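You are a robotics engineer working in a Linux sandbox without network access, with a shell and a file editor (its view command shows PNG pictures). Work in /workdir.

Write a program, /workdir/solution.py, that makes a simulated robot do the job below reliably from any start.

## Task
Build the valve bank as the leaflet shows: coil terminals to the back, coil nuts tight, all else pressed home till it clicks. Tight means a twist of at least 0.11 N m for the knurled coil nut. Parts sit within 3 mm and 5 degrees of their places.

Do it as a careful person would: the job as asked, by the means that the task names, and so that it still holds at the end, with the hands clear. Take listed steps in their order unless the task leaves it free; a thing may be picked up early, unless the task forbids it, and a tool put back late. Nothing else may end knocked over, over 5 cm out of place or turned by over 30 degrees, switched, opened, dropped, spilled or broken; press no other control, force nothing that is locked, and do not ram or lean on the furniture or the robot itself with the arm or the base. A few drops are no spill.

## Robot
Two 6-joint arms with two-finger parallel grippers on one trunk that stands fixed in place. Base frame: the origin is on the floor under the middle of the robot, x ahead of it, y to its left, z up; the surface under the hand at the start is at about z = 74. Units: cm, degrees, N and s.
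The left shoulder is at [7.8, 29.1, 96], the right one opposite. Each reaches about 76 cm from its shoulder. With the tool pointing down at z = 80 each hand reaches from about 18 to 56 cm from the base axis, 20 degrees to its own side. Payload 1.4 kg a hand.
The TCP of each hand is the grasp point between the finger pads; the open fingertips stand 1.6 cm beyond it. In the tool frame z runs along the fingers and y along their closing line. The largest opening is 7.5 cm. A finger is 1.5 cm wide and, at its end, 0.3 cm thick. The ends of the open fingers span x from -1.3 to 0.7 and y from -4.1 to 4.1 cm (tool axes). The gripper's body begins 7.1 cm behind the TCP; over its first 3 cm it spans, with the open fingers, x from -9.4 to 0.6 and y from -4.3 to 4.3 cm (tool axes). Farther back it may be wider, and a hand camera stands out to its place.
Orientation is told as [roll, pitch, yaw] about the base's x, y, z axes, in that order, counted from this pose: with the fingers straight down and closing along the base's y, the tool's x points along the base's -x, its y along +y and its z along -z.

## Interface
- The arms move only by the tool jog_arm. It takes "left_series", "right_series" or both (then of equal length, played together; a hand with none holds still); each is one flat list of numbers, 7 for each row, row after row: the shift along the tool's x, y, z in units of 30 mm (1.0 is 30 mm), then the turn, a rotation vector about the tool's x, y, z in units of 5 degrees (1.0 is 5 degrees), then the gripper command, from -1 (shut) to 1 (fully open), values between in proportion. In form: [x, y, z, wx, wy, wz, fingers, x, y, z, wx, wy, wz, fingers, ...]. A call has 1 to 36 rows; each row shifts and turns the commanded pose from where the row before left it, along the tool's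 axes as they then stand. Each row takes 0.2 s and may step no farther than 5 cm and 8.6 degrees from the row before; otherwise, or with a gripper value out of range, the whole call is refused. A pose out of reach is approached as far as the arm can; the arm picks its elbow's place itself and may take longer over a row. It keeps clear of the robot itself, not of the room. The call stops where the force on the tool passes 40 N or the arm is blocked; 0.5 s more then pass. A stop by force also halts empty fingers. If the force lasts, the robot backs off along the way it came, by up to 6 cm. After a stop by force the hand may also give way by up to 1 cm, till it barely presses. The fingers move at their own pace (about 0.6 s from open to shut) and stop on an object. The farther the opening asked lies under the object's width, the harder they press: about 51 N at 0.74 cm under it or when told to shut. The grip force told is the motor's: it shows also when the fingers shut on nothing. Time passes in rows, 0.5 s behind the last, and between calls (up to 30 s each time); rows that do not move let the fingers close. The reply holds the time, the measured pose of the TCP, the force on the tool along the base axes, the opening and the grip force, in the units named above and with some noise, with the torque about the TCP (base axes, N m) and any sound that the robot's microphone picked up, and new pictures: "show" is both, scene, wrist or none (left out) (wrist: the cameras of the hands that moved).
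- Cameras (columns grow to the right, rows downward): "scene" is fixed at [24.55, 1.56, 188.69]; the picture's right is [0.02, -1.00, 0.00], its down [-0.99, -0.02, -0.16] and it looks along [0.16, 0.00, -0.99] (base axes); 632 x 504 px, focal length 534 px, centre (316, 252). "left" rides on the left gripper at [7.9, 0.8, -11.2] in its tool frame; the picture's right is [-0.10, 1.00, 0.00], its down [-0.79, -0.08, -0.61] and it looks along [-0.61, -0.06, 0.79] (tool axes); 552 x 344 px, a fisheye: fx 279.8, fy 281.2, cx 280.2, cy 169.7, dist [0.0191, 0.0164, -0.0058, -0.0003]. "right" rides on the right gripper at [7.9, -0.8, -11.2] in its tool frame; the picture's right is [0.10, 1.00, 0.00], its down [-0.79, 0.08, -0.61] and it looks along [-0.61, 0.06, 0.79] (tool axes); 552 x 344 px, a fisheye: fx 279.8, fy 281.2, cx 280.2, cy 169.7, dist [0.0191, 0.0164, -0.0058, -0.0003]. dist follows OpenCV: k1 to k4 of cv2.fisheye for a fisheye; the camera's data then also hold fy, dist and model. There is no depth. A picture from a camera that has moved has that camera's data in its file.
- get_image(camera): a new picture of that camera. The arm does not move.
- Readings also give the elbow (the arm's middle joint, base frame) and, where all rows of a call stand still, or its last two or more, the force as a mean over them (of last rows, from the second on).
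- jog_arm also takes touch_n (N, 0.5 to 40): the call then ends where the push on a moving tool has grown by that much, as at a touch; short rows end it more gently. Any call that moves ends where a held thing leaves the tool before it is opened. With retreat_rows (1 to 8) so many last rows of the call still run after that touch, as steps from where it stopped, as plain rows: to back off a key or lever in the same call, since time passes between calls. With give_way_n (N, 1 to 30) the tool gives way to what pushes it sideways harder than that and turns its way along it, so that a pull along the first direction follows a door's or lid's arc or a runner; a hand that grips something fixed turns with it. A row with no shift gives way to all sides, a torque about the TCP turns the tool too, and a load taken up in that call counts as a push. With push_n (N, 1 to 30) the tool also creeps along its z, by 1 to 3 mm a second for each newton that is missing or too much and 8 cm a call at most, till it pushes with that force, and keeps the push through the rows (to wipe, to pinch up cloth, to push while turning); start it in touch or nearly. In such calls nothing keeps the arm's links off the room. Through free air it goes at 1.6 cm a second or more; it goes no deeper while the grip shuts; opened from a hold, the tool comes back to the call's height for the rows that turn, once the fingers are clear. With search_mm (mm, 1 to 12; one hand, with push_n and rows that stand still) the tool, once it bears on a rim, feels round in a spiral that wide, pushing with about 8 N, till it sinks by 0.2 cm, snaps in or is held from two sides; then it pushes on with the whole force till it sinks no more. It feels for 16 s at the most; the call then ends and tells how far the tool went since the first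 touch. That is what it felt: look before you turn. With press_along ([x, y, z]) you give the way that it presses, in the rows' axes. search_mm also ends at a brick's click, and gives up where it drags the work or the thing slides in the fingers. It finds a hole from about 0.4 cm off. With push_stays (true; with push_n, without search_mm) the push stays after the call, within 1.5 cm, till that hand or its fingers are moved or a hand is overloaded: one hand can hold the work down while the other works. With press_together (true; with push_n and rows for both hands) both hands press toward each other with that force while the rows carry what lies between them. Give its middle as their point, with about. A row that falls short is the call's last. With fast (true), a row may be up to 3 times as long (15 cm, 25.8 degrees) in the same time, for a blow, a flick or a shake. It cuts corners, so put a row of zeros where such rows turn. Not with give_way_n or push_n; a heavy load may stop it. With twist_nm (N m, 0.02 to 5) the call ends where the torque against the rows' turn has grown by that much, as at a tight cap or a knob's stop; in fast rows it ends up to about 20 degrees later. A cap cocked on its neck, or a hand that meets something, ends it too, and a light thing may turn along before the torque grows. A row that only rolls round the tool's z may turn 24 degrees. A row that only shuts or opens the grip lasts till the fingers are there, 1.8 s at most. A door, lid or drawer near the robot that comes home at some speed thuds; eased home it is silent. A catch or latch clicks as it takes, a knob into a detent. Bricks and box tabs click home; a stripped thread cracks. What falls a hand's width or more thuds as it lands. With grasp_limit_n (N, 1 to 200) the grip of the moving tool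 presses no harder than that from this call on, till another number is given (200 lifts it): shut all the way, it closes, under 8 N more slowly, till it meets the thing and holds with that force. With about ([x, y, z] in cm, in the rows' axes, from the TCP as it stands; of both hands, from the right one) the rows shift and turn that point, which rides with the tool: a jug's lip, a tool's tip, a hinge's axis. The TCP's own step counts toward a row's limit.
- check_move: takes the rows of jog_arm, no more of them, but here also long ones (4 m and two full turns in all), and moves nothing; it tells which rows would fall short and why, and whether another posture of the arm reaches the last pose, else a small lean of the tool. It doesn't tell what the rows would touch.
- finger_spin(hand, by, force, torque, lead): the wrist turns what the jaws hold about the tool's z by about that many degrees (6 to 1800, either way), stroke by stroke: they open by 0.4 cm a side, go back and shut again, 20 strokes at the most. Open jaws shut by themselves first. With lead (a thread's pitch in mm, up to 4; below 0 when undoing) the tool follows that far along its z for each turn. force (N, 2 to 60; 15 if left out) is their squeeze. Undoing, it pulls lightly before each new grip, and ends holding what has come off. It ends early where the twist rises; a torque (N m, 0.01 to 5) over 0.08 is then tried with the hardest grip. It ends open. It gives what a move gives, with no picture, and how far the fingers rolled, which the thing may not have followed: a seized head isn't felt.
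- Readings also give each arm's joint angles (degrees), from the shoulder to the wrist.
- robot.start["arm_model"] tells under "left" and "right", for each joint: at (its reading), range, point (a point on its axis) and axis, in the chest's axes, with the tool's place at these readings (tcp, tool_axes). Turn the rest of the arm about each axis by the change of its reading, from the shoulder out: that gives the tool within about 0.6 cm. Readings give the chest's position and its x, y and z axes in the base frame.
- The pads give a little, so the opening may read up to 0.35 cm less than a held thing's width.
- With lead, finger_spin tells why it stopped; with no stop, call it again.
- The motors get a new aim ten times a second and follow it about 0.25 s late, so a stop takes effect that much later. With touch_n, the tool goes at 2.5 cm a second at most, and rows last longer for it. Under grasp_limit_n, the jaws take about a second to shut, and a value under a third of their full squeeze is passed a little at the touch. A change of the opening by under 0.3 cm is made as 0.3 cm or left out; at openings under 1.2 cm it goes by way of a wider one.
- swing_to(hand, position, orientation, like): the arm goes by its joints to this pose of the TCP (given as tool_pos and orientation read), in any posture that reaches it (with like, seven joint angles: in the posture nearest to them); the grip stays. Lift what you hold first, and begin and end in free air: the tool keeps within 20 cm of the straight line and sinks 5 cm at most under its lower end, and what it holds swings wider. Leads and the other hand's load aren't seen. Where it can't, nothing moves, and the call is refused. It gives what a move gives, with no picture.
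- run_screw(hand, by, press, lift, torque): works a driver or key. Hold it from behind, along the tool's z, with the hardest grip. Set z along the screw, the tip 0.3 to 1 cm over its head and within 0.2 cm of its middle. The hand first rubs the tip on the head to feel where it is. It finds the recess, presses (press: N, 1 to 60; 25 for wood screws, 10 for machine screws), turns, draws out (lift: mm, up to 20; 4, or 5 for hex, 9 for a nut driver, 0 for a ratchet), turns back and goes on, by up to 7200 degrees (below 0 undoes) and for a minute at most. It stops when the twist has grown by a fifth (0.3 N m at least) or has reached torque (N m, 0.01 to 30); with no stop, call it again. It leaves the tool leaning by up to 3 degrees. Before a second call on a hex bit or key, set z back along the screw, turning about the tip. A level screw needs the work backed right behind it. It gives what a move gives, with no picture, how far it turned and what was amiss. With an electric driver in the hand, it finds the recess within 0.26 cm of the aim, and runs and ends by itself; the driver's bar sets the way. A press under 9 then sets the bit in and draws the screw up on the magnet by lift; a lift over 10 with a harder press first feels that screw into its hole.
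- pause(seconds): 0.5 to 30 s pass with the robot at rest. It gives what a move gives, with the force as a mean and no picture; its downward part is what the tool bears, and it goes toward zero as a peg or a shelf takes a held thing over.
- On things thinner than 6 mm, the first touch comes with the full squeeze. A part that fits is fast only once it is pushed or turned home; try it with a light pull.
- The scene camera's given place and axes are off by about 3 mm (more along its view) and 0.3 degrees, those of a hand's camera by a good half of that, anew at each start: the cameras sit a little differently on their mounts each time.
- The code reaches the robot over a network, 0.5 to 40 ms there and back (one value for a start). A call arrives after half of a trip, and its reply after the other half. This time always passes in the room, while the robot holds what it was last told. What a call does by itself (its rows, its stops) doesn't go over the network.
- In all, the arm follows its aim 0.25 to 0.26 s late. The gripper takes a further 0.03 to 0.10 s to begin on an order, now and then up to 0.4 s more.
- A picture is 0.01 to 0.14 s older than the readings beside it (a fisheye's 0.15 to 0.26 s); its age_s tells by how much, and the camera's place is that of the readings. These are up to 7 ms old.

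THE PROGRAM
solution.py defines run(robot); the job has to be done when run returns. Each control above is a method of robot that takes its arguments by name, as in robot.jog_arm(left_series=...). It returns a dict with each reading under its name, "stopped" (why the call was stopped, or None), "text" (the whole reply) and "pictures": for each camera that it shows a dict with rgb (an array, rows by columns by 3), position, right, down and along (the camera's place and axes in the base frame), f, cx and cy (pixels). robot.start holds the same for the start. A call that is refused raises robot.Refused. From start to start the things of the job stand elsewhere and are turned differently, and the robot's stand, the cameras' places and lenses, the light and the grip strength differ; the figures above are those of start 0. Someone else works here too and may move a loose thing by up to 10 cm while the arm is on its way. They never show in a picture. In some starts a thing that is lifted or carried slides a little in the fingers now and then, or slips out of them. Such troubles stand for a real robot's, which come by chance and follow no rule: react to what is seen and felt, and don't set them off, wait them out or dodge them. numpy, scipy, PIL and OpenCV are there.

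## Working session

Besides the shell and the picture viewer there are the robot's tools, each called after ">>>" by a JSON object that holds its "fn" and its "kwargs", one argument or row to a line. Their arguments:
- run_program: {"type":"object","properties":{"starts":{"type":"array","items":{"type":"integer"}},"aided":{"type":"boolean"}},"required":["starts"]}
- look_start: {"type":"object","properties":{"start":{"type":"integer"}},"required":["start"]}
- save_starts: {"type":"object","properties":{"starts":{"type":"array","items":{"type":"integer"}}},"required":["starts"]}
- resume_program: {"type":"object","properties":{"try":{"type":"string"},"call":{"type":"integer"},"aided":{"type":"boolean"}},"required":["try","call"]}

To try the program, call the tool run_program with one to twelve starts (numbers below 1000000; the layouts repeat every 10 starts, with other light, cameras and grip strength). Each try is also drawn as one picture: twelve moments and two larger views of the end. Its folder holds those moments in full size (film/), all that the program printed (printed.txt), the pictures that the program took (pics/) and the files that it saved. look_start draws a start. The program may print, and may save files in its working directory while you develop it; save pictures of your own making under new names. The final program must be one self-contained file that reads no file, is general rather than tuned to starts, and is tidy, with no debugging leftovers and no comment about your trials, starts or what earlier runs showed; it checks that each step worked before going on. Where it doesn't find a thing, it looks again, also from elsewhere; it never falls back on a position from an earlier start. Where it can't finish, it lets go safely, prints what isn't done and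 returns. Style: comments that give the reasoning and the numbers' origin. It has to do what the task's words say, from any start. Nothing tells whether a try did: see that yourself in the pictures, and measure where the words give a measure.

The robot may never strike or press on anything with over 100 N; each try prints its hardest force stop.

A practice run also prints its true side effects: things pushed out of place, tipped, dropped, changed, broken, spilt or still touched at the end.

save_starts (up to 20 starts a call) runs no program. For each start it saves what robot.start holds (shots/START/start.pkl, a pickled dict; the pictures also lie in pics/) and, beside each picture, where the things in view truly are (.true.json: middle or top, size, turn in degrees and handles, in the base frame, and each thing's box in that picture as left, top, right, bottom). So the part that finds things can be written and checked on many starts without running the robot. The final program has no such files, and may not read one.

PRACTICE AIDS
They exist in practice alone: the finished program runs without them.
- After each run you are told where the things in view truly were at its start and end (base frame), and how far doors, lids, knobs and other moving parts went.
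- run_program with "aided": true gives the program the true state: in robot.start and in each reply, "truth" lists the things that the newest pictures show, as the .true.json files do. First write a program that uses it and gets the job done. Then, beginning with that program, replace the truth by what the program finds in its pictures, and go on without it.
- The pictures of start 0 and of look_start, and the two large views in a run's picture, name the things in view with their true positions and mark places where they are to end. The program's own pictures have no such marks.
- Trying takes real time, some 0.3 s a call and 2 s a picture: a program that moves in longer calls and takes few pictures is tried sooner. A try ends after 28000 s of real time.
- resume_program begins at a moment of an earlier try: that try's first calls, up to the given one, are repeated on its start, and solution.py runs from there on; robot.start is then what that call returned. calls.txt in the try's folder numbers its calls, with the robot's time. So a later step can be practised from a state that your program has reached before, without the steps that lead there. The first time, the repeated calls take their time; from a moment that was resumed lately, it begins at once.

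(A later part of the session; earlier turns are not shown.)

```bash
cd /workdir; cat src/c_see.py src/f_room.py
```

```text
# ---------------------------------------------------------------- pictures

class Picture:
    """A picture and its camera (pinhole or fisheye)."""

    def __init__(self, data, camera=None):
        self.rgb = data["rgb"]
        axes = Rotation.from_matrix(np.column_stack([data["right"], data["down"], data["along"]]))
        self.pose = pose(axes.as_matrix(), data["position"]) if camera is None else camera
        self.focal = np.array([data["f"], data.get("fy", data["f"])])
        self.centre = np.array([data["cx"], data["cy"]]) - 0.5
        self.bend = np.array(data["dist"]) if data.get("model") == "fisheye" else None
        self.blurred = {}

    def stretch(self, angle):
        return 1 + angle ** 2 * np.polyval(self.bend[::-1], angle ** 2)

    def pixels(self, points):
        """Pixels of points in the camera's frame."""
        if self.bend is None:
            return points[..., :2] / points[..., 2:] * self.focal + self.centre
        angle = np.arctan2(norm(points[..., :2]), points[..., 2])[..., None]
        return unit(points[..., :2]) * angle * self.stretch(angle) * self.focal + self.centre

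    def project(self, points):
        return self.pixels(carry(inverse(self.pose), points))

    def rays(self, pixels):
        """Directions of pixels in the camera's frame."""
        flat = (np.asarray(pixels, float) - self.centre) / self.focal
        if self.bend is None:
            return unit(np.concatenate([flat, np.ones_like(flat[..., :1])], axis=-1))
        angle = radius = norm(flat)[..., None]
        for _ in range(4):
            angle = radius / self.stretch(angle)
        return np.concatenate([unit(flat) * np.sin(angle), np.cos(angle)], axis=-1)

    def on_level(self, pixels, z):
        way = self.rays(pixels) @ self.pose[:3, :3].T
        return self.pose[:3, 3] + way * (z - self.pose[2, 3]) / way[..., 2:]

    def smooth(self, sigma):
        if sigma not in self.blurred:
            self.blurred[sigma] = cv2.GaussianBlur(self.rgb.astype(np.float32), (0, 0), sigma)
        return self.blurred[sigma]


def sample(image, pixels):
    """Interpolated values of an image at an array of pixels."""
    flat = pixels.reshape(-1, 2).astype(np.float32)
    grid = np.resize(flat, (len(flat) // 512 + 1, 512, 2))
    out = cv2.remap(image, grid[..., 0], grid[..., 1], cv2.INTER_LINEAR, borderMode=cv2.BORDER_REPLICATE)
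    return out.reshape((-1,) + image.shape[2:])[:len(flat)].reshape(pixels.shape[:-1] + image.shape[2:])



class Edges:
    """The visible edges of some things in a picture: points, pixels, normals and expected changes of colour."""

    def __init__(self, picture, things, others, spacing):
        eye, points, ways = picture.pose[:3, 3], [], []
        for solid, place in things:
            local = carry(inverse(place), eye)
            p, w = solid.outline(local, spacing * norm(solid.points - local).min() / picture.focal[0])
            points.append(carry(place, p))
            ways.append(w @ place[:3, :3].T)
        points, ways, scene = np.vstack(points), np.vstack(ways), things + others
        pixels = picture.project(points)
        keep = ((pixels > 4) & (pixels < np.array(picture.rgb.shape[1::-1]) - 5)).all(axis=1)
        self.in_frame = keep.sum()
        keep[keep] = trace(scene, eye, unit(points[keep] - eye))[0] > norm(points[keep] - eye) - 0.06
        points, pixels = points[keep], pixels[keep]
        normals = unit((picture.project(points + 0.01 * ways[keep]) - pixels)[:, ::-1] * [-1, 1])
        (far_a, a, face_a), (far_b, b, face_b), (_, before, _), (_, beyond, _) = [
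            trace(scene, eye, picture.rays(pixels + k * normals) @ picture.pose[:3, :3].T) for k in (-1.3, 1.3, -4, 4)]
        change = COLOUR[b] - COLOUR[a]
        # Steel mirrors its surroundings and may look lighter or darker than what lies beside it.
        sure = (norm(change) > 0.45) & (((a != PAINT["steel"]) & (b != PAINT["steel"])) | (norm(change) > 1.7))
        crease = (face_a != face_b) | (np.abs(np.minimum(far_a, 999) - np.minimum(far_b, 999)) > 0.5)
        # An edge right beside something nearer, or a faint one beside a bold one, would be taken for that.
        keep = np.abs(np.minimum(far_a, far_b) - norm(points - eye)) < 0.7
        keep &= sure | (((a != b) | crease) & (before == a) & (beyond == b))
        self.points, self.pixels, self.normals = points[keep], pixels[keep], normals[keep]
        self.sure, self.change = sure[keep], unit(change[keep])

    def response(self, steps):
        """How well colour steps (edges by places by RGB) match what each edge should show."""
        return np.where(self.sure[:, None], np.einsum("esc,ec->es", steps, self.change), 0.7 * norm(steps))

    def measure(self, picture, reach):
        """Pixels along each normal to the best matching edge within reach, and its strength from 0 to 1."""
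        along = np.arange(-reach - 1, reach + 1.01, 0.5)
        lines = self.pixels[:, None] + along[:, None] * self.normals[:, None]
        aside = (self.normals[:, ::-1] * [-1, 1])[:, None]
        values = sum(sample(picture.smooth(0.6), lines + k * aside) for k in (-1, 0, 1)) / 3
        r = self.response((values[:, 4:] - values[:, :-4]) / (values.mean(axis=1, keepdims=True) + 25))
        peaks = (r[:, 1:-1] >= r[:, :-2]) & (r[:, 1:-1] > r[:, 2:])
        merit = peaks * np.sqrt(np.maximum(r[:, 1:-1], 0)) * np.exp(-0.75 * (along[3:-3] / reach) ** 2)
        best, edge = merit.argmax(axis=1) + 1, np.arange(len(r))
        before, top, after = r[edge, best - 1], r[edge, best], r[edge, best + 1]
        offsets = along[best + 2] + 0.25 * (before - after) / np.minimum(before - 2 * top + after, -1e-6)
        strength = np.clip((top - 0.04) / 0.25, 0, 1) * (merit.max(axis=1) > 0)
        return np.where(strength > 0, offsets, 0), strength

    def vote(self, picture, reach):
        """As measure, but for the shift and turn of the whole outline that matches best."""
        logs = np.log(picture.smooth(1.5) + 25)
        slopes = [cv2.Sobel(logs, -1, 1, 0) / 8, cv2.Sobel(logs, -1, 0, 1) / 8]
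        grid = np.arange(-reach, reach + 0.1, 2.0)
        shifts = np.stack(np.meshgrid(grid, grid), axis=-1).reshape(-1, 2)
        swirl = (self.pixels - self.pixels.mean(axis=0))[:, ::-1] * [-1, 1]
        best, turns = (-np.inf, None), int(0.07 * norm(swirl).mean() * min(1, reach / 30) / 3)
        for k in range(-turns, turns + 1):
            moves = shifts + (swirl * 3 * k / norm(swirl).mean())[:, None]
            steps = sum(sample(slopes[a], self.pixels[:, None] + moves) * self.normals[:, a, None, None] for a in (0, 1))
            votes = np.clip(self.response(steps), -0.1, 0.12) * np.where(self.sure, 1, 0.5)[:, None]
            score = votes.mean(axis=0) * (1 - 0.15 * (norm(shifts) / reach) ** 2)
            if score.max() > best[0]:
                best = score.max(), moves[:, score.argmax()]
        return (best[1] * self.normals).sum(axis=1), np.ones(len(self.pixels))


def spread(*sigmas, axes=np.eye(3)):
    """Covariance of a pose that is known to so many cm and degrees along the given axes."""
    frame = np.kron(np.eye(2), axes[:3, :3])
    return frame @ np.diag(np.square(sigmas)) @ frame.T


class Fit:
    """Moves a rigid group of things about a centre until its edges match a picture.

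    doubt is the covariance of that motion; reach is how many pixels off the first guess may be.
    Gives the motion, the weight of what was seen, and the share of the edges that matched.
    """

    def __init__(self, picture, things, others, centre, doubt, reach=10, spacing=4, guess=(0, 0, 0)):
        def motion(s):
            return moved(shift(centre), s) @ shift(-centre)

        step, prior, fine = np.r_[guess, 0.0, 0, 0], np.linalg.inv(doubt), [4, 2.5, 2]
        self.motion, self.weight, self.share, self.count = motion(step), np.zeros((6, 6)), 0.0, 0
        for stage, width in enumerate(([reach, 7] if reach > 20 else [reach] if reach > 4 else []) + fine):
            voting = stage == 0 and reach > 4
            edges = Edges(picture, [(s, self.motion @ p) for s, p in things], others, spacing * (1 + voting * reach / 30))
            if len(edges.points) < 10:
                return
            offsets, strength = (edges.vote if voting else edges.measure)(picture, width)
            points, goal = carry(inverse(self.motion), edges.points), edges.pixels + offsets[:, None] * edges.normals
            for k in range(5):
                misses = np.array([((picture.project(carry(motion(step + d), points)) - goal) * edges.normals).sum(axis=1)
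                                   for d in np.vstack([np.zeros(6), 1e-3 * np.eye(6)])])
                miss, slope = misses[0], (misses[1:] - misses[0]).T / 1e-3
                # Neighbouring points err alike, so each counts as if it were good to 1.5 px only.
                trust = strength / 2.25 / (1 + (miss / (99 if voting else max(0.6, width / 2 * 0.7 ** k))) ** 2) ** 2
                self.weight = slope.T @ (slope * trust[:, None])
                damping = np.diag([4, 4, 4, 1, 1, 1.0]) * voting
                step = step - np.linalg.solve(self.weight + prior + damping, slope.T @ (trust * miss) + prior @ step)
            self.motion = motion(step)
        self.step, self.edges, self.matched = step, edges, strength * (np.abs(miss) < 1)
        self.share, self.count = self.matched.mean(), len(miss)


def lattice(centre, half, pitch):
    """Level grid of points, rows along x, reaching at least half cm each way."""
    steps = np.arange(-int(half / pitch), int(half / pitch) + 1) * pitch
    return np.stack(np.meshgrid(steps, steps, [0.0], indexing="ij"), axis=-1)[:, :, 0] + centre


def tone(logs):
    """Brightness, and two colour differences that shade hardly changes."""
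    return logs.mean(axis=-1), np.stack([logs[..., 0] - logs[..., 1], logs[..., 2] - logs[..., 1]], axis=-1)


class Finder:
    """Finds things that rest on the bench by the colours that a picture shows against the known ones."""

    def __init__(self, picture, known, bench):
        self.picture, self.known, self.bench, self.eye = picture, known, bench, picture.pose[:3, 3]
        # The bare bench serves as the grey card for this picture's exposure and colour cast.
        spots = picture.on_level(lattice([picture.centre[0], picture.centre[1], 0], 310, 10)[..., :2], TABLE).reshape(-1, 3)
        spots = spots[self.in_view(spots) & bench(spots)]
        spots = spots[np.isinf(trace(known, self.eye, unit(spots - self.eye))[0])]
        seen = sample(picture.smooth(1.0), picture.project(spots)) if len(spots) > 20 else [PAINTS["bench"][:3]]
        self.gain = np.float32(PAINTS["bench"][:3] / np.median(seen, axis=0))

    def in_view(self, points):
        pixels = self.picture.project(points)
        return ((pixels > 1) & (pixels < np.array(self.picture.rgb.shape[1::-1]) - 2)).all(axis=-1)

    def evidence(self, points, top):
        """Log odds, for each paint, that a point shows it rather than what is known to lie there."""
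        seen = sample(self.picture.smooth(0.5), self.picture.project(points))
        light, hue = tone(np.log(seen * self.gain + 25))
        hue *= np.clip((235 - seen.min(axis=-1, keepdims=True)) / 20, 0, 1)          # burnt-out pixels have no hue
        likely = []
        for (*_, gloss), mean_light, mean_hue in zip(PAINTS.values(), *tone(COLOUR)):
            # Shade and sheen wash a colour out, but hardly shift it sideways.
            way, grain = unit(mean_hue + 1e-4), 0.01 + 2.5 / np.exp(mean_light)
            along, across = np.hypot(grain, 0.26 * norm(mean_hue)), np.hypot(grain, 0.08 * norm(mean_hue))
            off = hue - mean_hue * np.clip(1 - 1.4 * (light - mean_light), 0.5, 1.05)[..., None]
            far = ((light - mean_light) / gloss) ** 2 + (off @ way / along) ** 2 + (off @ (way[::-1] * [1, -1]) / across) ** 2
            likely.append((1 + far / 6) ** -4.5 / (gloss * along * across) + 2.0)
        likely, rays = np.array(likely, np.float32), unit(points - self.eye)
        far, paint, _ = [a.reshape(light.shape) for a in trace(self.known, self.eye, rays.reshape(-1, 3))]
        # What is known may be a little off its place, or in shade.
        near = ndimage.maximum_filter(paint == np.arange(len(PAINTS))[:, None, None], (1, 3, 3))
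        likely[0] = behind = np.maximum((likely * near).max(axis=0), 0.1 * likely.max(axis=0) * np.isfinite(far))
        odds = np.clip(np.log(likely / (0.9 * behind + 0.1 * likely[1:].mean(axis=0))), -3, 4)
        # A nut hardly differs from the bench but for its hole, which is darker than all of the ring round it.
        pitch = norm(points[0, 1] - points[0, 0])
        ring = np.abs(norm(lattice(0, 0.7 + pitch, pitch)) - 0.68) < pitch / 2
        dip = np.clip(ndimage.minimum_filter(light, footprint=ring) - light - 0.05, 0, 0.5)
        odds[PAINT["hole"]] += 30 * dip * ~near[[PAINT["hole"], PAINT["black"], PAINT["grey"]]].any(axis=0)
        hidden = np.isfinite(far) & (self.eye[2] + np.minimum(far, 999) * rays[..., 2] > top) | near[PAINT["paper"]]
        foot = self.eye + rays * ((TABLE - self.eye[2]) / rays[..., 2:])
        return odds * (self.in_view(points) & ~hidden & self.bench(foot))

    def search(self, kind, around, reach, rests=None, yaws=None, level=TABLE):
        """The best pose within reach of a spot, with its score (log odds times cm²) and that score per cm²."""
        solid, best = kind.solid, (-np.inf, 0.0, None)
        pitch = min(solid.radius ** 0.7 / 7.5, 0.5)
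        for k in range(len(kind.rests)) if rests is None else rests:
            rest = kind.rests[k]
            height = carry(rest, solid.points)[:, 2].max()
            centre = np.array([around[0], around[1], level + height / 2])
            tries = np.arange(0, 360, 7.5 if solid.radius > 2.5 else 15) if yaws is None else yaws
            poses = shift(around[0], around[1], level) @ spin(EZ, np.array(tries[:1] if kind.round and abs(rest[2, 2]) > 0.99 else tries, float)) @ rest
            tips = carry(poses, solid.points[::7]) - self.eye
            half = min(np.abs(self.eye + tips * (centre[2] - self.eye[2]) / tips[..., 2:] - centre).max() + 3 * pitch, 3 * solid.radius)
            rays = unit(lattice(centre, half, pitch) - self.eye)
            size, back = len(rays), inverse(poses)
            far, paints, _ = solid.cast(np.repeat(carry(back, self.eye[None])[:, 0], size ** 2, axis=0),
                                        (rays.reshape(-1, 3) @ poses[:, :3, :3]).reshape(-1, 3))
            inside, paints = np.isfinite(far).reshape(-1, size, size), paints.reshape(-1, size, size)
            paints = np.where(inside, paints, np.where(ndimage.maximum_filter(inside, (1, 5, 5)), 0, -1))
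            used = np.unique(paints[paints >= 0])
            odds = self.evidence(lattice(centre, half + reach, pitch), level + 0.8 * height)[used]
            shape, count = (fft.next_fast_len(odds.shape[1]),) * 2, odds.shape[1] - size + 1
            masks = (paints[:, None] == used[:, None, None]).astype(np.float32)
            # Small features (a hole, a label, a tube) tell the most, so they count more than their area.
            masks *= np.where(used > 0, np.clip(inside.sum() / masks.sum(axis=(0, 2, 3)) / 3, 1, 2.5), 1)[:, None, None]
            scores = fft.irfft2((fft.rfft2(odds.astype(np.float32), shape) * fft.rfft2(masks, shape).conj()).sum(axis=1), shape)
            # An uncommon way of lying has to match clearly better than a common one.
            scores = scores[:, :count, :count] * pitch ** 2 * (1 if k < kind.usual or rests is not None else 0.7)
            yaw, i, j = np.unravel_index(scores.argmax(), scores.shape)
            if scores.max() > best[0]:
                offset = (np.array([i, j]) - (count - 1) / 2) * pitch
                best = scores.max(), scores.max() / max(inside[yaw].sum() * pitch ** 2, 1), shift(*offset, 0) @ poses[yaw]
        return best

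    def seeds(self, kind, centre, reach):
        """The spots that are richest in a kind's most telling paint, best first."""
        points = lattice([centre[0], centre[1], TABLE + 1.2], reach, 0.3)
        odds = np.maximum(self.evidence(points, TABLE + 9)[PAINT[kind.paint]], 0)
        # Taking off the wider surroundings keeps patches of glare from ranking high.
        rich = np.subtract(*[ndimage.gaussian_filter(odds, kind.solid.radius * k) for k in (1.2, 4)])
        peaks = np.argwhere((rich == ndimage.maximum_filter(rich, 5)) & (rich > 0.05))
        return [points[i, j] for i, j in sorted(peaks, key=lambda p: -rich[tuple(p)])]

# ---------------------------------------------------------------- the bench
CELL, CORNER, CELLS = 0.2, np.array([-10.0, -110.0]), (550, 1000)      # the height map's grid


def cells(points):
    index = np.clip((points[..., :2] - CORNER) / CELL + 0.5, 0, np.array(CELLS) - 1).astype(int)
    return index[..., 0], index[..., 1]


def height_map(things):
    """The top of the bench and of these things, cell by cell."""
    out = np.full(CELLS, TABLE, np.float32)
    for thing in things:
        rim = cells(carry(thing.pose, thing.kind.solid.points))
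        i, j = np.mgrid[rim[0].min():rim[0].max() + 1, rim[1].min():rim[1].max() + 1].reshape(2, -1)
        eyes = np.column_stack([CORNER[0] + i * CELL, CORNER[1] + j * CELL, np.full(len(i), 150.0)])
        drop = thing.kind.solid.cast(carry(inverse(thing.pose), eyes), np.tile(-thing.pose[2, :3], (len(i), 1)))[0]
        out[i, j] = np.maximum(out[i, j], 150 - drop)
    return out


def widened(heights, margin):
    size = 2 * int(round(margin / CELL)) + 1
    return cv2.dilate(heights, cv2.getStructuringElement(cv2.MORPH_ELLIPSE, (size, size)))


class Thing:
    """Something on the bench, with its best known pose."""

    def __init__(self, kind, place):
        self.kind, self.pose = kind, place

    @property
    def middle(self):
        return carry(self.pose, self.kind.solid.middle)


def shapes(things):
    return [(thing.kind.solid, thing.pose) for thing in things]


class Bench:
    """What lies where. The manifold, as the scene camera first shows it, fixes the frame for both arms."""

    def __init__(self, picture):
        # The bench is 80 by 120 cm, with the manifold near its middle and square to it.
        finder = Finder(picture, [], lambda p: (np.abs(p[..., 0] - 54) < 36) & (np.abs(p[..., 1] + 8) < 50))
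        _, match, place = finder.search(MANIFOLD, (50, -8), 20, yaws=np.arange(-15, 16, 3))
        for _ in range(2):
            fit = Fit(picture, [(MANIFOLD.solid, place)], [], place[:3, 3], spread(1, 1, 0.01, 0.01, 0.01, 3), reach=8)
            place = fit.motion @ place
        if match < 1 or fit.share < 0.5:
            raise Snag("the manifold is not in sight")
        self.manifold = Thing(MANIFOLD, place)
        self.fixed, self.built, self.loose, self.mirages = [self.manifold], [], [], []

    def covers(self, points):
        return (np.abs(points[..., 0] - 54) < 36) & (np.abs(points[..., 1] - self.manifold.pose[1, 3]) < 59)

    def things(self, *but):
        return [thing for thing in self.fixed + self.built + self.loose if thing not in but]

    def search(self, finder, kind, spot, reach, rests=None):
        """As Finder.search, on the bench and on whatever else near the spot could bear a part."""
        found = []
        for level in np.unique(self.floor[cells(lattice(spot, 1.5, 1.5))].round(1)) if kind is not RACK else [TABLE]:
            score, match, place = finder.search(kind, spot, reach, rests, level=level)
            borne = kind is RACK or abs(self.floor[cells(carry(place, kind.solid.middle))] - level) < 0.2
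            found.append((score * (1 if borne else 0.6), match, place))
        return max(found, key=lambda f: f[0])

    def survey(self, picture, wanted):
        """Finds the leaflet, the rack and the wanted kinds anew, big ones first so that they explain their pixels."""
        centre = self.manifold.pose[:3, 3]
        finder = Finder(picture, shapes([self.manifold] + self.built), self.covers)
        leaflet = finder.search(LEAFLET, centre + [28, 0, 0], 16, yaws=np.arange(-12, 13, 3))[2]
        self.fixed, self.loose = [self.manifold, Thing(LEAFLET, leaflet), Thing(PLATFORM, np.eye(4))], []
        self.floor = height_map([self.manifold])
        for kind in [RACK] + sorted(dict.fromkeys(wanted), key=lambda k: -k.bulk):
            count, finder.known = max(wanted.count(kind), 1), shapes(self.things())
            spots = finder.seeds(kind, centre + [4, 0, 0], 60)[:5 * count + 2]
            found = [self.search(finder, kind, spot, 1 + kind.solid.radius / 3) for spot in spots]
            for score, match, place in sorted(found, key=lambda f: -f[0]):
                thing = Thing(kind, place)
                taken = [t for t in self.things() + self.mirages if t.kind is kind]
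                if count and match > 0.35 and all(norm(t.middle - thing.middle) > 1.7 for t in taken):
                    thing.match=match
                    slack = spread(0.3, 0.3, 0.01, 0.01, 0.01, 4)
                    thing.pose = Fit(picture, shapes([thing]), finder.known, thing.middle, slack, 4, 1.5).motion @ place
                    (self.fixed if kind is RACK else self.loose).append(thing)
                    count -= 1
            if kind is RACK:
                self.floor = height_map([t for t in self.fixed if t.kind in (MANIFOLD, RACK)])
```

```bash
cd /workdir; cat src/g_plan.py src/h_job.py
```

```text
# ---------------------------------------------------------------- grips
# Spots on a finger's inner face (tool x, z) that may meet a part, and a price for lying near the edge.
PADS = [(0.2, 1.25, 2.5), (-0.1, 1.1, 1.2), (-0.35, 0.9, 1.2), (-0.15, 0.6, 0.4), (-0.5, 0.1, 0.0)]
ROUND = np.arange(0.0, 360, 15)


class Grips:
    """The ways to hold a kind of part, as poses of the tool in the part's frame.

    Each family is a closing axis, a width, the points to grip, a price, and whether the part can be fitted so held.
    """

    def __init__(self, *families):
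        rows = []
        for axis, width, points, price, fits in families:
            across = unit(np.cross(axis, EZ if abs(axis[2]) < 0.5 else EY))
            for sign, point, (x, z, edge) in itertools.product((1, -1), points, PADS):
                frame = pose(np.column_stack([across, sign * axis, np.cross(across, sign * axis)]), point)
                rows += [(tool, point, width, price + edge, fits) for tool in frame @ spin(EY, np.arange(0.0, 360, 10)) @ shift(-x, 0, -z)]
        self.tools, self.points, self.widths, self.prices, self.fits = map(np.array, zip(*rows))


def stem_grips(width, heights, length):
    return Grips((EY, width, [(0, 0, z) for z in heights], 0, True), (EZ, length, [(0, 0, length / 2)], 3, False))


VALVE_GRIPS = Grips((EY, 2.2, [(-0.2, 0, 1.8)], 0, True), (EY, 2.2, [(-2.4, 0, 2.0), (2.4, 0, 2.0)], 5, False),
                    (EZ, BODY, [(-1.3, 0, 1.4)], 0, False), (EZ, BODY, [(-2.7, y, 1.4) for y in both(0.3)], 4, False),
                    (EX, 0.78, [(TUBE, 0, 4.3), (TUBE, 0, 5.0)], 1, False),
                    *[(axis, 0.78, [(TUBE, 0, 4.6)], 5, False) for axis in unit(np.array([(1, 1, 0), (1, -1, 0)]))])
GRIPS = {PLATE: Grips((EY, 2.2, [(0, 0, 1.1)], 0, True), (EY, 2.2, [(-2.4, 0, 1.1), (2.4, 0, 1.1)], 5, False),
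                      (EZ, 1.78, [(x, 0, 0.9) for x in (-2.4, 0, 2.4)], 2, False)),
         COIL_KIND: Grips((EY, 2.14, [(0, 0, 1.6)], 0, True), (EZ, 2.52, [(0, 0, 1.3)], 2, False)),
         NUT_KIND: Grips((EY, 2.05, [(0, 0, 0.65), (0, 0, 0.85)], 0, True), (EZ, NUT, [(0, 0, 0.6)], 2, False)),
         STOPPER: stem_grips(1.26, [2.05], 2.8), SILENCER: stem_grips(1.72, [2.9], 4.6),
         NIPPLE: stem_grips(1.7, [2.3], 4.85), GAUGE: Grips((EY, 3.9, [(0, 0, 3.25)], 0, True)),
         **dict.fromkeys(VALVES, VALVE_GRIPS)}


def hand_points():
    """Points round the fingers' rims (x, z, thickness), and on the gripper's body, its motor and the camera."""
    corners = np.array([(0.63, -5.1, 2.3), (0.63, -1.1, 0.67), (0.58, 1.6, 0.3), (-0.3, 1.6, 0.3), (-0.63, 1.46, 0.3),
                        (-2.52, -1.1, 0.67), (-4.87, -5.1, 2.3)])
    rim = np.vstack([np.linspace(a, b, int(norm(b - a) / 0.65) + 1, endpoint=False) for a, b in zip(corners, corners[1:])])
    blocks = [((-9.4, 0.8), both(4.6), (-10, -7.0)), ((-6, 0.6), both(4.3), (-7.0, -5.1)), ((-8.6, -0.2), both(4.2), (-21, -12)),
              ((6.3, 9.5), both(2.4), (-12.9, -9.7)), ((2, 5), both(1.5), (-13, -11))]
    body = []
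    for block in blocks:
        grid = np.stack(np.meshgrid(*[np.linspace(a, b, int((b - a) / 2.3) + 2) for a, b in block]), axis=-1).reshape(-1, 3)
        body.append(grid[np.isclose(grid[:, :, None], block).any(axis=(1, 2))])
    return rim, np.vstack(body)


FINGER_RIM, HAND_BODY = hand_points()


def finger_points(tools, widths, gaps, swept=True):
    """Points of both fingers, opened by a gap a side; if swept, also where they pass as they shut."""
    x, z, thick = FINGER_RIM.T
    gaps = np.broadcast_to(gaps, widths.shape)[:, None]
    inner = 0 * thick + (0.1 if swept else gaps) + 0 * gaps
    y = widths[:, None] / 2 + np.hstack([inner, (inner + gaps + thick) / 2, gaps + thick])
    y = np.hstack([y, -y])
    return carry(tools, np.stack([np.tile(x, 6) + 0 * y, y, np.tile(z, 6) + 0 * y], axis=-1))


def headroom(heights, points):
    return (points[..., 2] - heights[cells(points)]).min(axis=-1)


class Space:
    """Prices for tool poses among some things; the hand comes and goes vertically, so a height map serves."""

    def __init__(self, things, support):
        heights = height_map(things)
        # What is no higher than the part's support may be touched; the rest needs a margin from above too.
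        self.near = [(widened(heights + 0.6 * m * (heights > support + 0.1), m), price) for m, price in ((0.2, 0), (0.4, 3), (0.8, 1))]
        self.far = [(widened(heights, m) + 0.8 * m, price) for m, price in ((0.8, 0), (1.4, 3), (2.4, 0.7))]

    def price(self, arm, tools, widths, gaps):
        q = arm.joints_for(tools)
        room = arm.room(q)
        # Best are a slight lean toward the camera, which then sees the part well, and joints far from their ends.
        lean = np.degrees(np.arcsin(np.clip(-tools[:, 2, 0], -1, 1)))
        # A nearly straight elbow magnifies the aim's scatter and the friction in the force reading.
        out = np.maximum(1 - room / 15, 0) ** 2 * 4 + np.maximum(60 - q[:, 2], 0) ** 2 / 220 + ((lean - 10) / 30) ** 2
        out = np.where(room > 1, out, np.inf)
        live = np.flatnonzero(room > 1)
        for some in np.array_split(live, len(live) // 3000 + 1):
            for maps, points in ((self.near, finger_points(tools[some], widths[some], gaps[some])), (self.far, carry(tools[some], HAND_BODY))):
                where = cells(points)
                for heights, price in maps:
                    out[some] += np.where((points[..., 2] < heights[where]).any(axis=1), price or np.inf, 0)
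        return out


def underside(kind, place):
    return carry(place, kind.solid.points)[:, 2].min()


@functools.lru_cache(None)
def usable(kind, up):
    """The grips that come from above, close about level and miss the part, when this way of its frame is up."""
    grips, up = GRIPS[kind], unit(np.array(up, float))
    slant = np.abs(grips.tools[:, :3, 1] @ up)
    some = np.flatnonzero((grips.tools[:, :3, 2] @ up < -0.3) & (slant < (0.3 if kind.round else 0.1)))
    keep = []
    for g in some:
        points = np.vstack([finger_points(grips.tools[[g]], grips.widths[[g]], 0.25, False)[0], carry(grips.tools[g], HAND_BODY)])
        points = points[norm(np.cross(points - kind.solid.middle, up)) < kind.solid.radius]
        keep.append(not len(points) or np.isinf(kind.solid.cast(points - 0.3 * up, np.tile(up, (len(points), 1)))[0]).all())
    return some[np.array(keep, bool)]


class Options:
    """Every way for either arm to hold a part at any of some poses, with its price.

    skews tilt and turn the hand off the part's faces, in degrees; the shutting fingers then right the part.
    """

    def __init__(self, arms, space, kind, places, gaps=(0.7,), skews=((0, 0),)):
        grips, low, rows = GRIPS[kind], underside(kind, places[0]), []
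        pairs = [(k, g) for k, place in enumerate(places) for g in usable(kind, tuple(place[2, :3].round(2)))]
        k, g = np.array(pairs, int).reshape(-1, 2).T
        square, centre = places[k] @ grips.tools[g], carry(places[k], grips.points[g, None])[:, 0]
        for tilt, yaw in skews:
            about = pose(turn(tilt * unit(np.cross(square[:, :3, 1], EZ)) + yaw * EZ), centre)
            tools = about @ shift(-centre) @ square
            tips = carry(tools, [(x, y, 1.6) for x in (0.58, -0.3) for y in (0.0,)])[..., 2].min(axis=1)
            some = np.flatnonzero(tips > low - 0.02)
            for (a, arm), gap_ in itertools.product(enumerate(arms), gaps):
                wide = np.full(len(some), gap_ + 0.02 * (abs(tilt) + abs(yaw)))
                price = space.price(arm, tools[some], grips.widths[g[some]], wide)
                price += 3 * (gap_ < 0.5) + 0.25 * (abs(tilt) + abs(yaw)) + 8 * np.abs(square[some, 2, 1])
                rows += [(a, k[i], g[i], w, p, tools[i], bool(tilt or yaw)) for i, w, p in zip(some, wide, price) if p < np.inf]
        columns = list(zip(*rows)) or [()] * 7
        self.arm, self.place, self.grip = [np.array(c, int) for c in columns[:3]]
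        self.gap, self.price, self.tool, self.skewed = [np.array(c) for c in columns[3:]]
        self.places, self.size = places, (len(arms), len(grips.tools))

    def by_grip(self, extra=0.0):
        """The lowest price for each arm and grip."""
        out = np.full(self.size, np.inf)
        np.minimum.at(out, (self.arm, self.grip), self.price + extra)
        return out

    def best(self, arm, grip, extra=0.0):
        return np.argmin(np.where((self.arm == arm) & (self.grip == grip), self.price + extra, np.inf))


def alike(kind, place):
    """The poses that a round part cannot be told apart in."""
    return place @ spin(EZ, ROUND if kind.round else ROUND[:1])


def free_spots(things, radius, count):
    """Well spread spots near the robot where a part can be set down with the most room round it."""
    free = ndimage.distance_transform_edt(height_map(things) < TABLE + 0.1) * CELL - radius
    spots = np.stack(np.meshgrid(np.arange(28, 45.0), np.arange(-48, 44.0), [TABLE]), axis=-1).reshape(-1, 3)
    room = free[cells(spots)]
    merit, out = np.where(room > 0.8, np.minimum(room, 5) - 0.05 * np.abs(spots[:, 0] - 36) - 0.03 * np.abs(spots[:, 1]), -np.inf), []
    while len(out) < count and merit.max() > -np.inf:
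        out.append(spots[merit.argmax()])
        merit[norm(spots - out[-1]) < 7] = -np.inf
    return out


class Plan:
    """The cheapest chain of grips from the bench to a part's seat, setting it down on the way where need be."""

    STEP = 14.0         # the price of one more setting down and picking up

    def __init__(self, bench, arms, thing, seat, support):
        self.arms, self.kind, self.others = arms, thing.kind, bench.things(thing)
        self.grips = GRIPS[self.kind]
        self.ends = Options(arms, Space(self.others, support), self.kind, alike(self.kind, seat), (0.6, 0.35))
        self.finish = self.ends.by_grip() + np.where(self.grips.fits, 0, np.inf)
        self.stops, self.onward, self.put = None, None, np.full(self.finish.shape, np.inf)

    def add_stops(self, now):
        """Prices setting the part down, at any free spot, yaw and way up, by what it then takes to finish."""
        kind, rest = self.kind, np.argmax(-self.kind.downs @ now[2, :3])
        rests = sorted({0, rest}) if rest < kind.usual else range(len(kind.rests))
        places, states, risks = [], [], []
        for spot, k in itertools.product(free_spots(self.others, kind.solid.radius, 10 if len(rests) < 3 else 5), rests):
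            same = kind.round and abs(kind.rests[k][2, 2]) > 0.99
            states += list(len(places) + np.arange(len(ROUND)) * (not same))
            places += list(shift(spot) @ spin(EZ, ROUND) @ kind.rests[k])
            risks += [0.04 * norm(spot - now[:3, 3]) + 8 * (k >= kind.usual)] * len(ROUND)
        stops = self.stops = Options(self.arms, Space(self.others, TABLE), kind, np.array(places))
        state, risk = np.array(states)[stops.place], np.array(risks)[stops.place]
        for _ in range(4):
            value = np.full(len(places), np.inf)
            rest_of_way = np.minimum(self.finish, self.put)[stops.arm, stops.grip]
            np.minimum.at(value, state, stops.price + self.grips.prices[stops.grip] + rest_of_way)
            self.onward = value[state] + risk + self.STEP
            self.put = stops.by_grip(self.onward)

    def choose(self, now, favour=lambda picks: 0):
        """How to pick the part up where it lies now: the options, the best one's index, and whether it goes home."""
        space = Space(self.others, underside(self.kind, now))
        picks = Options(self.arms, space, self.kind, alike(self.kind, now), (0.7, 0.35))
        for stage in range(3):
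            if stage == 1 and self.stops is None:
                self.add_stops(now)
            if stage == 2:
                skews = list(itertools.product((0, 13, -13), (0, 18, -18)))
                picks = Options(self.arms, space, self.kind, alike(self.kind, now), (0.7, 0.35), skews)
            if not len(picks.price):
                continue
            home = np.where(picks.skewed, np.inf, self.finish[picks.arm, picks.grip])
            total = picks.price + self.grips.prices[picks.grip] + np.minimum(home, self.put[picks.arm, picks.grip])
            best = np.argmin(total + favour(picks))
            if total[best] < self.STEP + 2 if stage == 0 else picks.price[best] < 9 and total[best] < np.inf:
                break
        if not len(picks.price) or total[best] == np.inf:
            return None
        self.total=total[best]
        return picks, best, home[best] <= self.put[picks.arm[best], picks.grip[best]]

# ---------------------------------------------------------------- the job

def leaflet_steps():
    """Each part in the leaflet's order: its kind, its seat on the manifold, and how deep it goes in, in cm."""
    steps = [(kind, shift(0.08, y, DECK), PIN) for kind, y in zip(VALVES + [PLATE], STATIONS)]
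    steps += [(COIL_KIND, shift(TUBE, y, DECK + BODY), TIP - BODY) for y in STATIONS[:4]]
    steps += [(NUT_KIND, shift(TUBE, y, DECK + BODY + COIL), TIP - BODY - COIL) for y in STATIONS[:4]]
    steps += [(STOPPER, shift(FRONT_PORT, y, DECK + BODY - 1.08), 1.08) for y in STATIONS[2:4]]
    # In each pair of end ports the back one comes first, since the hand comes in from the front.
    x, y = END_PORT
    return steps + [(kind, shift(front * x, side * y, DECK - 1.25), 1.25) for kind, front, side in
                    ((SILENCER, 1, -1), (SILENCER, -1, -1), (GAUGE, 1, 1), (NIPPLE, -1, 1))]


LOOSE = spread(0.3, 0.3, 0.02, 0.2, 0.2, 6)             # how far a part at rest may be from where it is thought
SEATED = spread(0.05, 0.05, 0.02, 0.2, 0.2, 0.7)
EXACT = spread(0.01, 0.01, 0.01, 0.03, 0.03, 0.03)


def resting(kind, place, level):
    """The pose at rest on this level that is nearest to a measured one."""
    down = -place[2, :3]
    if kind.round:
        place = place @ spin(EZ, np.degrees(np.arctan2(down[1], down[0])))
    rest = kind.rests[np.argmax(-kind.downs @ place[2, :3])]
    twist = place[:3, :3] @ rest[:3, :3].T
    yaw = np.degrees(np.arctan2(twist[1, 0] - twist[0, 1], twist[0, 0] + twist[1, 1]))
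    return shift(*carry(place, kind.solid.middle)[:2], level) @ spin(EZ, yaw) @ rest


class Hand(Arm):
    """An arm that knows the bench and what it holds."""

    def __init__(self, robot, side):
        super().__init__(robot, side)
        self.bench, self.thing, self.held, self.calibrated = None, None, None, False

    def own_shapes(self):
        """What of the hand and its load can hide things from its camera."""
        load = [(self.thing.kind.solid, self.tool @ self.held)] if self.thing else []
        return [(finger_shape(self.width), self.tool), (RAIL, self.tool)] + load

    # -- going about

    def travel(self, goal, opening=None, margin=1.6):
        """Goes up, over and down to a tool pose or posture, as low over the bench as is safe."""
        things = self.bench.things(self.thing) if self.bench else []
        heights = widened(height_map(things), margin + 0.4) + margin
        points = np.vstack([HAND_BODY, *finger_points(np.eye(4), np.array([self.width, opening or self.width]), 0.0)]
                           + ([carry(self.held, self.thing.kind.solid.points[::5]) + [0, 0, 1]] if self.thing else []))

        def above(q):
            tool = self.true_pose(q)
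            ups = shift(np.outer(np.arange(0, 0.99 - min(headroom(heights, carry(tool, points)), 0)), EZ)) @ tool
            column = self.joints_for(ups)[1:]
            return np.vstack([q, column[np.cumprod(self.room(column) > -2).astype(bool)]])

        goal = goal if goal.ndim == 1 else self.joints_for(goal)
        if self.room(goal) < -5:
            raise Snag("out of reach")
        up, down = above(self.q), above(goal)[::-1]
        over = np.linspace(up[-1], down[0], int(np.abs(down[0] - up[-1]).max() / 4) + 2)
        # Where the straight way in the joints is too low, the shoulder lifts the whole arm over it.
        lifts = np.arange(0, 70, 1.5)
        low = headroom(heights, carry(self.true_pose(over[:, None] - lifts[:, None] * np.eye(6)[1]), points)) < -0.3
        need = (low * (lifts + 1.5)).max(axis=1)
        over[:, 1] -= np.minimum(np.maximum.accumulate(need), np.maximum.accumulate(need[::-1])[::-1])
        grip = self.grip if opening is None else opening / 3.75 - 1
        if len(up) > 1:
            self.follow(up[1::2] if len(up) % 2 == 0 else up[2::2], 2.0)
        if not self.halted or len(up) == 1:
            self.follow(np.vstack([over, down[1:]]), 3.5, grip=grip)
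        if self.halted:
            raise Snag("the arm was stopped on its way")

    def park(self):
        goal = PARK * [self.outward, 1, 1, 1, 1, 1]
        if np.abs(self.q - goal).max() > 6:
            self.travel(goal, margin=3.0)

    def calibrate(self):
        """Looks at its own fingers and at the manifold from three sides, which fixes most of the arm's unknowns."""
        centre = self.bench.manifold.pose[:3, 3] + [0, 8 * self.outward, 0]
        facing = np.degrees(np.arctan2(*(centre - self.base)[1::-1]))
        for height, yaw, lean in ((14, 0, 10), (12, 45, 25), (12, -45, 20)):
            view = shift(centre + height * EZ) @ spin(EZ, facing + yaw) @ shift(-8, 0, 0) @ DOWN @ spin(EY, -lean)
            while self.room(self.solve(view)) < 8:
                view = shift(unit(self.base - centre) * [1, 1, 0]) @ view
            self.travel(view, 7.5, 3.0)
            picture = self.look()
            self.observe(picture, self.own_shapes()[:1], self.own_shapes()[1:], self.tool[:3, 3], 9 * EXACT, carried=True)
            self.calibrated |= self.see_bank(picture)
        if not self.calibrated:
            raise Snag("the hand camera does not find the manifold")

    # -- looking

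    def see_bank(self, picture):
        bench = self.bench
        others = shapes(bench.things(bench.manifold, self.thing)) + self.own_shapes()
        # The fit turns about the piece of the manifold that is nearest to the hand.
        centre = carry(bench.manifold.pose, [0, np.clip(carry(inverse(bench.manifold.pose), self.tool[:3, 3])[1], -15, 15), DECK])
        return self.observe(picture, shapes([bench.manifold]), others, centre, EXACT, least=0.45) is not None

    def see_seated(self, picture, thing):
        fit = self.observe(picture, shapes([thing]), shapes(self.bench.things(thing, self.thing)) + self.own_shapes(), thing.middle, SEATED)
        return thing.pose if fit is None else fit.motion @ thing.pose

    def see_loose(self, picture, thing, reach):
        """Finds a part anew within reach of where it was; tells whether it is there."""
        kind, others = thing.kind, shapes(self.bench.things(thing)) + self.own_shapes()
        level, place, guess = underside(kind, thing.pose), thing.pose, np.zeros(3)
        if reach:
            _, match, place = Finder(picture, others, self.bench.covers).search(kind, thing.middle, reach, level=level)
            guess = (carry(place, kind.solid.middle) - thing.middle) * [1, 1, 0]
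            log('      find',kind.name,round(match,2),guess,np.argmax(-kind.downs@place[2,:3])) #DEBUG
            # A part that lies about where it was thought serves as a landmark for the arm.
            if norm(guess) < 1.2:
                place = shift(-guess) @ place
            else:
                guess = guess * 1e-6
            if match < 0.2:
                return False
        fit = self.observe(picture, [(kind.solid, place)], others, carry(place, kind.solid.middle), LOOSE, guess)
        if fit is not None:
            thing.pose = resting(kind, fit.motion @ place, level)
        return fit is not None

    def see_held(self, picture, slack, slides=(0.0, 0.6, 1.2, 1.8)):
        """Measures how the part lies in the fingers, also if it has slid down or swung; slack is in the bench's axes."""
        solid, place, centre = self.thing.kind.solid, self.tool @ self.held, carry(self.tool, self.pinch)
        others = shapes(self.bench.things(self.thing)) + self.own_shapes()[:2]
        # The pads leave it free only to slide along them and to turn about the closing line.
        pads = np.linalg.inv(spread(9, 0.04, 9, 0.5, 20, 0.5 if self.width > 1 else 5, axes=self.tool))
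        down, best = unit(np.cross(self.tool[:3, 1], np.cross(self.tool[:3, 1], EZ))), (0.0, None, 0.0)
        for swing, slide in itertools.product((0, 12, -12, 25, -25), slides):
            start = pose(turn(swing * self.tool[:3, 1]), centre + slide * down) @ shift(-centre) @ place
            doubt = slack + (spread(0.15, 0.15, 0.3, 4, 4, 4) if swing or slide else 0)
            fit = Fit(picture, [(solid, start)], others, centre, np.linalg.inv(np.linalg.inv(doubt) + pads), 8, 2)
            # A change has to match clearly better than no change.
            merit = fit.share * fit.count / (fit.count + 20) - 0.08 * bool(swing or slide)
            if merit > best[0]:
                best = merit, fit.motion @ start, fit.share
                log('      held',swing,slide,round(fit.share,2),fit.count,gap(place,best[1])); self.fits.append(fit) #DEBUG
            if best[2] > 0.85 * self.clarity:
                break
        if best[2] > 0.3:
            self.held, self.clarity = inverse(self.tool) @ best[1], max(best[2], 0.5)
        return best[2] > 0.3

    # -- picking up and setting down

    def grasp(self, thing, tool_in_part, point, width, gap_):
        """From above the part: goes down round it, looks once more, shuts, and measures the hold."""
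        kind = thing.kind
        level, offset = underside(kind, thing.pose), inverse(thing.pose) @ tool_in_part
        pinch = carry(inverse(tool_in_part), point)
        self.follow(self.line(shift(0, 0, 2.8) @ tool_in_part), 2.0, grip=min((width + 2 * gap_) / 3.75 - 1, 1))
        before = thing.middle
        if not self.see_loose(self.look(), thing, 0):
            raise Snag("the part is not where it was")
        goal = shift(thing.middle - before) @ tool_in_part
        self.poise(shift(0, 0, 1.8) @ goal, pinch, 0.9, 0.3 * gap_ + 0.05, 3)
        self.poise(goal, pinch, 0.8, 0.14, 3)
        air = finger_points(goal, np.array([width]), gap_, False)[..., 2].min() - level
        touched = air < 0.3
        self.lower(self.tool[2, 3] - goal[2, 3] + (air + 0.8 if touched else -0.05), pinch)
        low = finger_points(self.tool, np.array([self.width]), 0.0, False)[..., 2].min()
        log('      touch',touched,air,low-level) #DEBUG
        self.relax()
        self.fingers(0)
        log('    grasp',kind.name,'width',self.width,width,self.reply[self.side+'_finger_force'],gap(self.tool,goal)) #DEBUG
        if not width - 0.5 < self.width < width + 0.45:
            self.fingers(width + 2 * gap_)
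            raise Snag("the fingers missed the part")
        held = inverse(shift(0, 0, level - low if touched else 0) @ self.tool) @ thing.pose
        # Shutting squares the part to the pads and centres it between them.
        centre, closing = carry(held @ inverse(thing.pose), point + thing.middle - before), (held @ offset)[:3, 1]
        self.thing, self.pinch, self.clarity = thing, centre * [1, 0, 1], 0.5
        self.held = pose(turn(np.degrees(np.cross(closing, EY))), self.pinch) @ shift(-centre) @ held
        self.see_held(self.look(), spread(0.3, 0.3, 0.04 if touched else 0.15, 1.5, 1.5, 5), [0.0])

    def let_go(self, gap_):
        self.relax()
        self.fingers(self.width + 0.1 + 2 * gap_)
        self.thing = None

    def set_down(self, place, gap_):
        thing = self.thing
        self.travel(shift(0, 0, 2.5) @ place @ inverse(self.held))
        self.see_held(self.look(), spread(0.08, 0.08, 0.3, 3, 3, 3))
        goal = place @ inverse(self.held)
        self.poise(goal, self.pinch, 0.8, 0.4, 4)
        self.lower(self.tool[2, 3] - goal[2, 3] + 1.0, self.pinch)
        thing.pose = resting(thing.kind, self.tool @ self.held, TABLE)
        self.let_go(gap_)
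```

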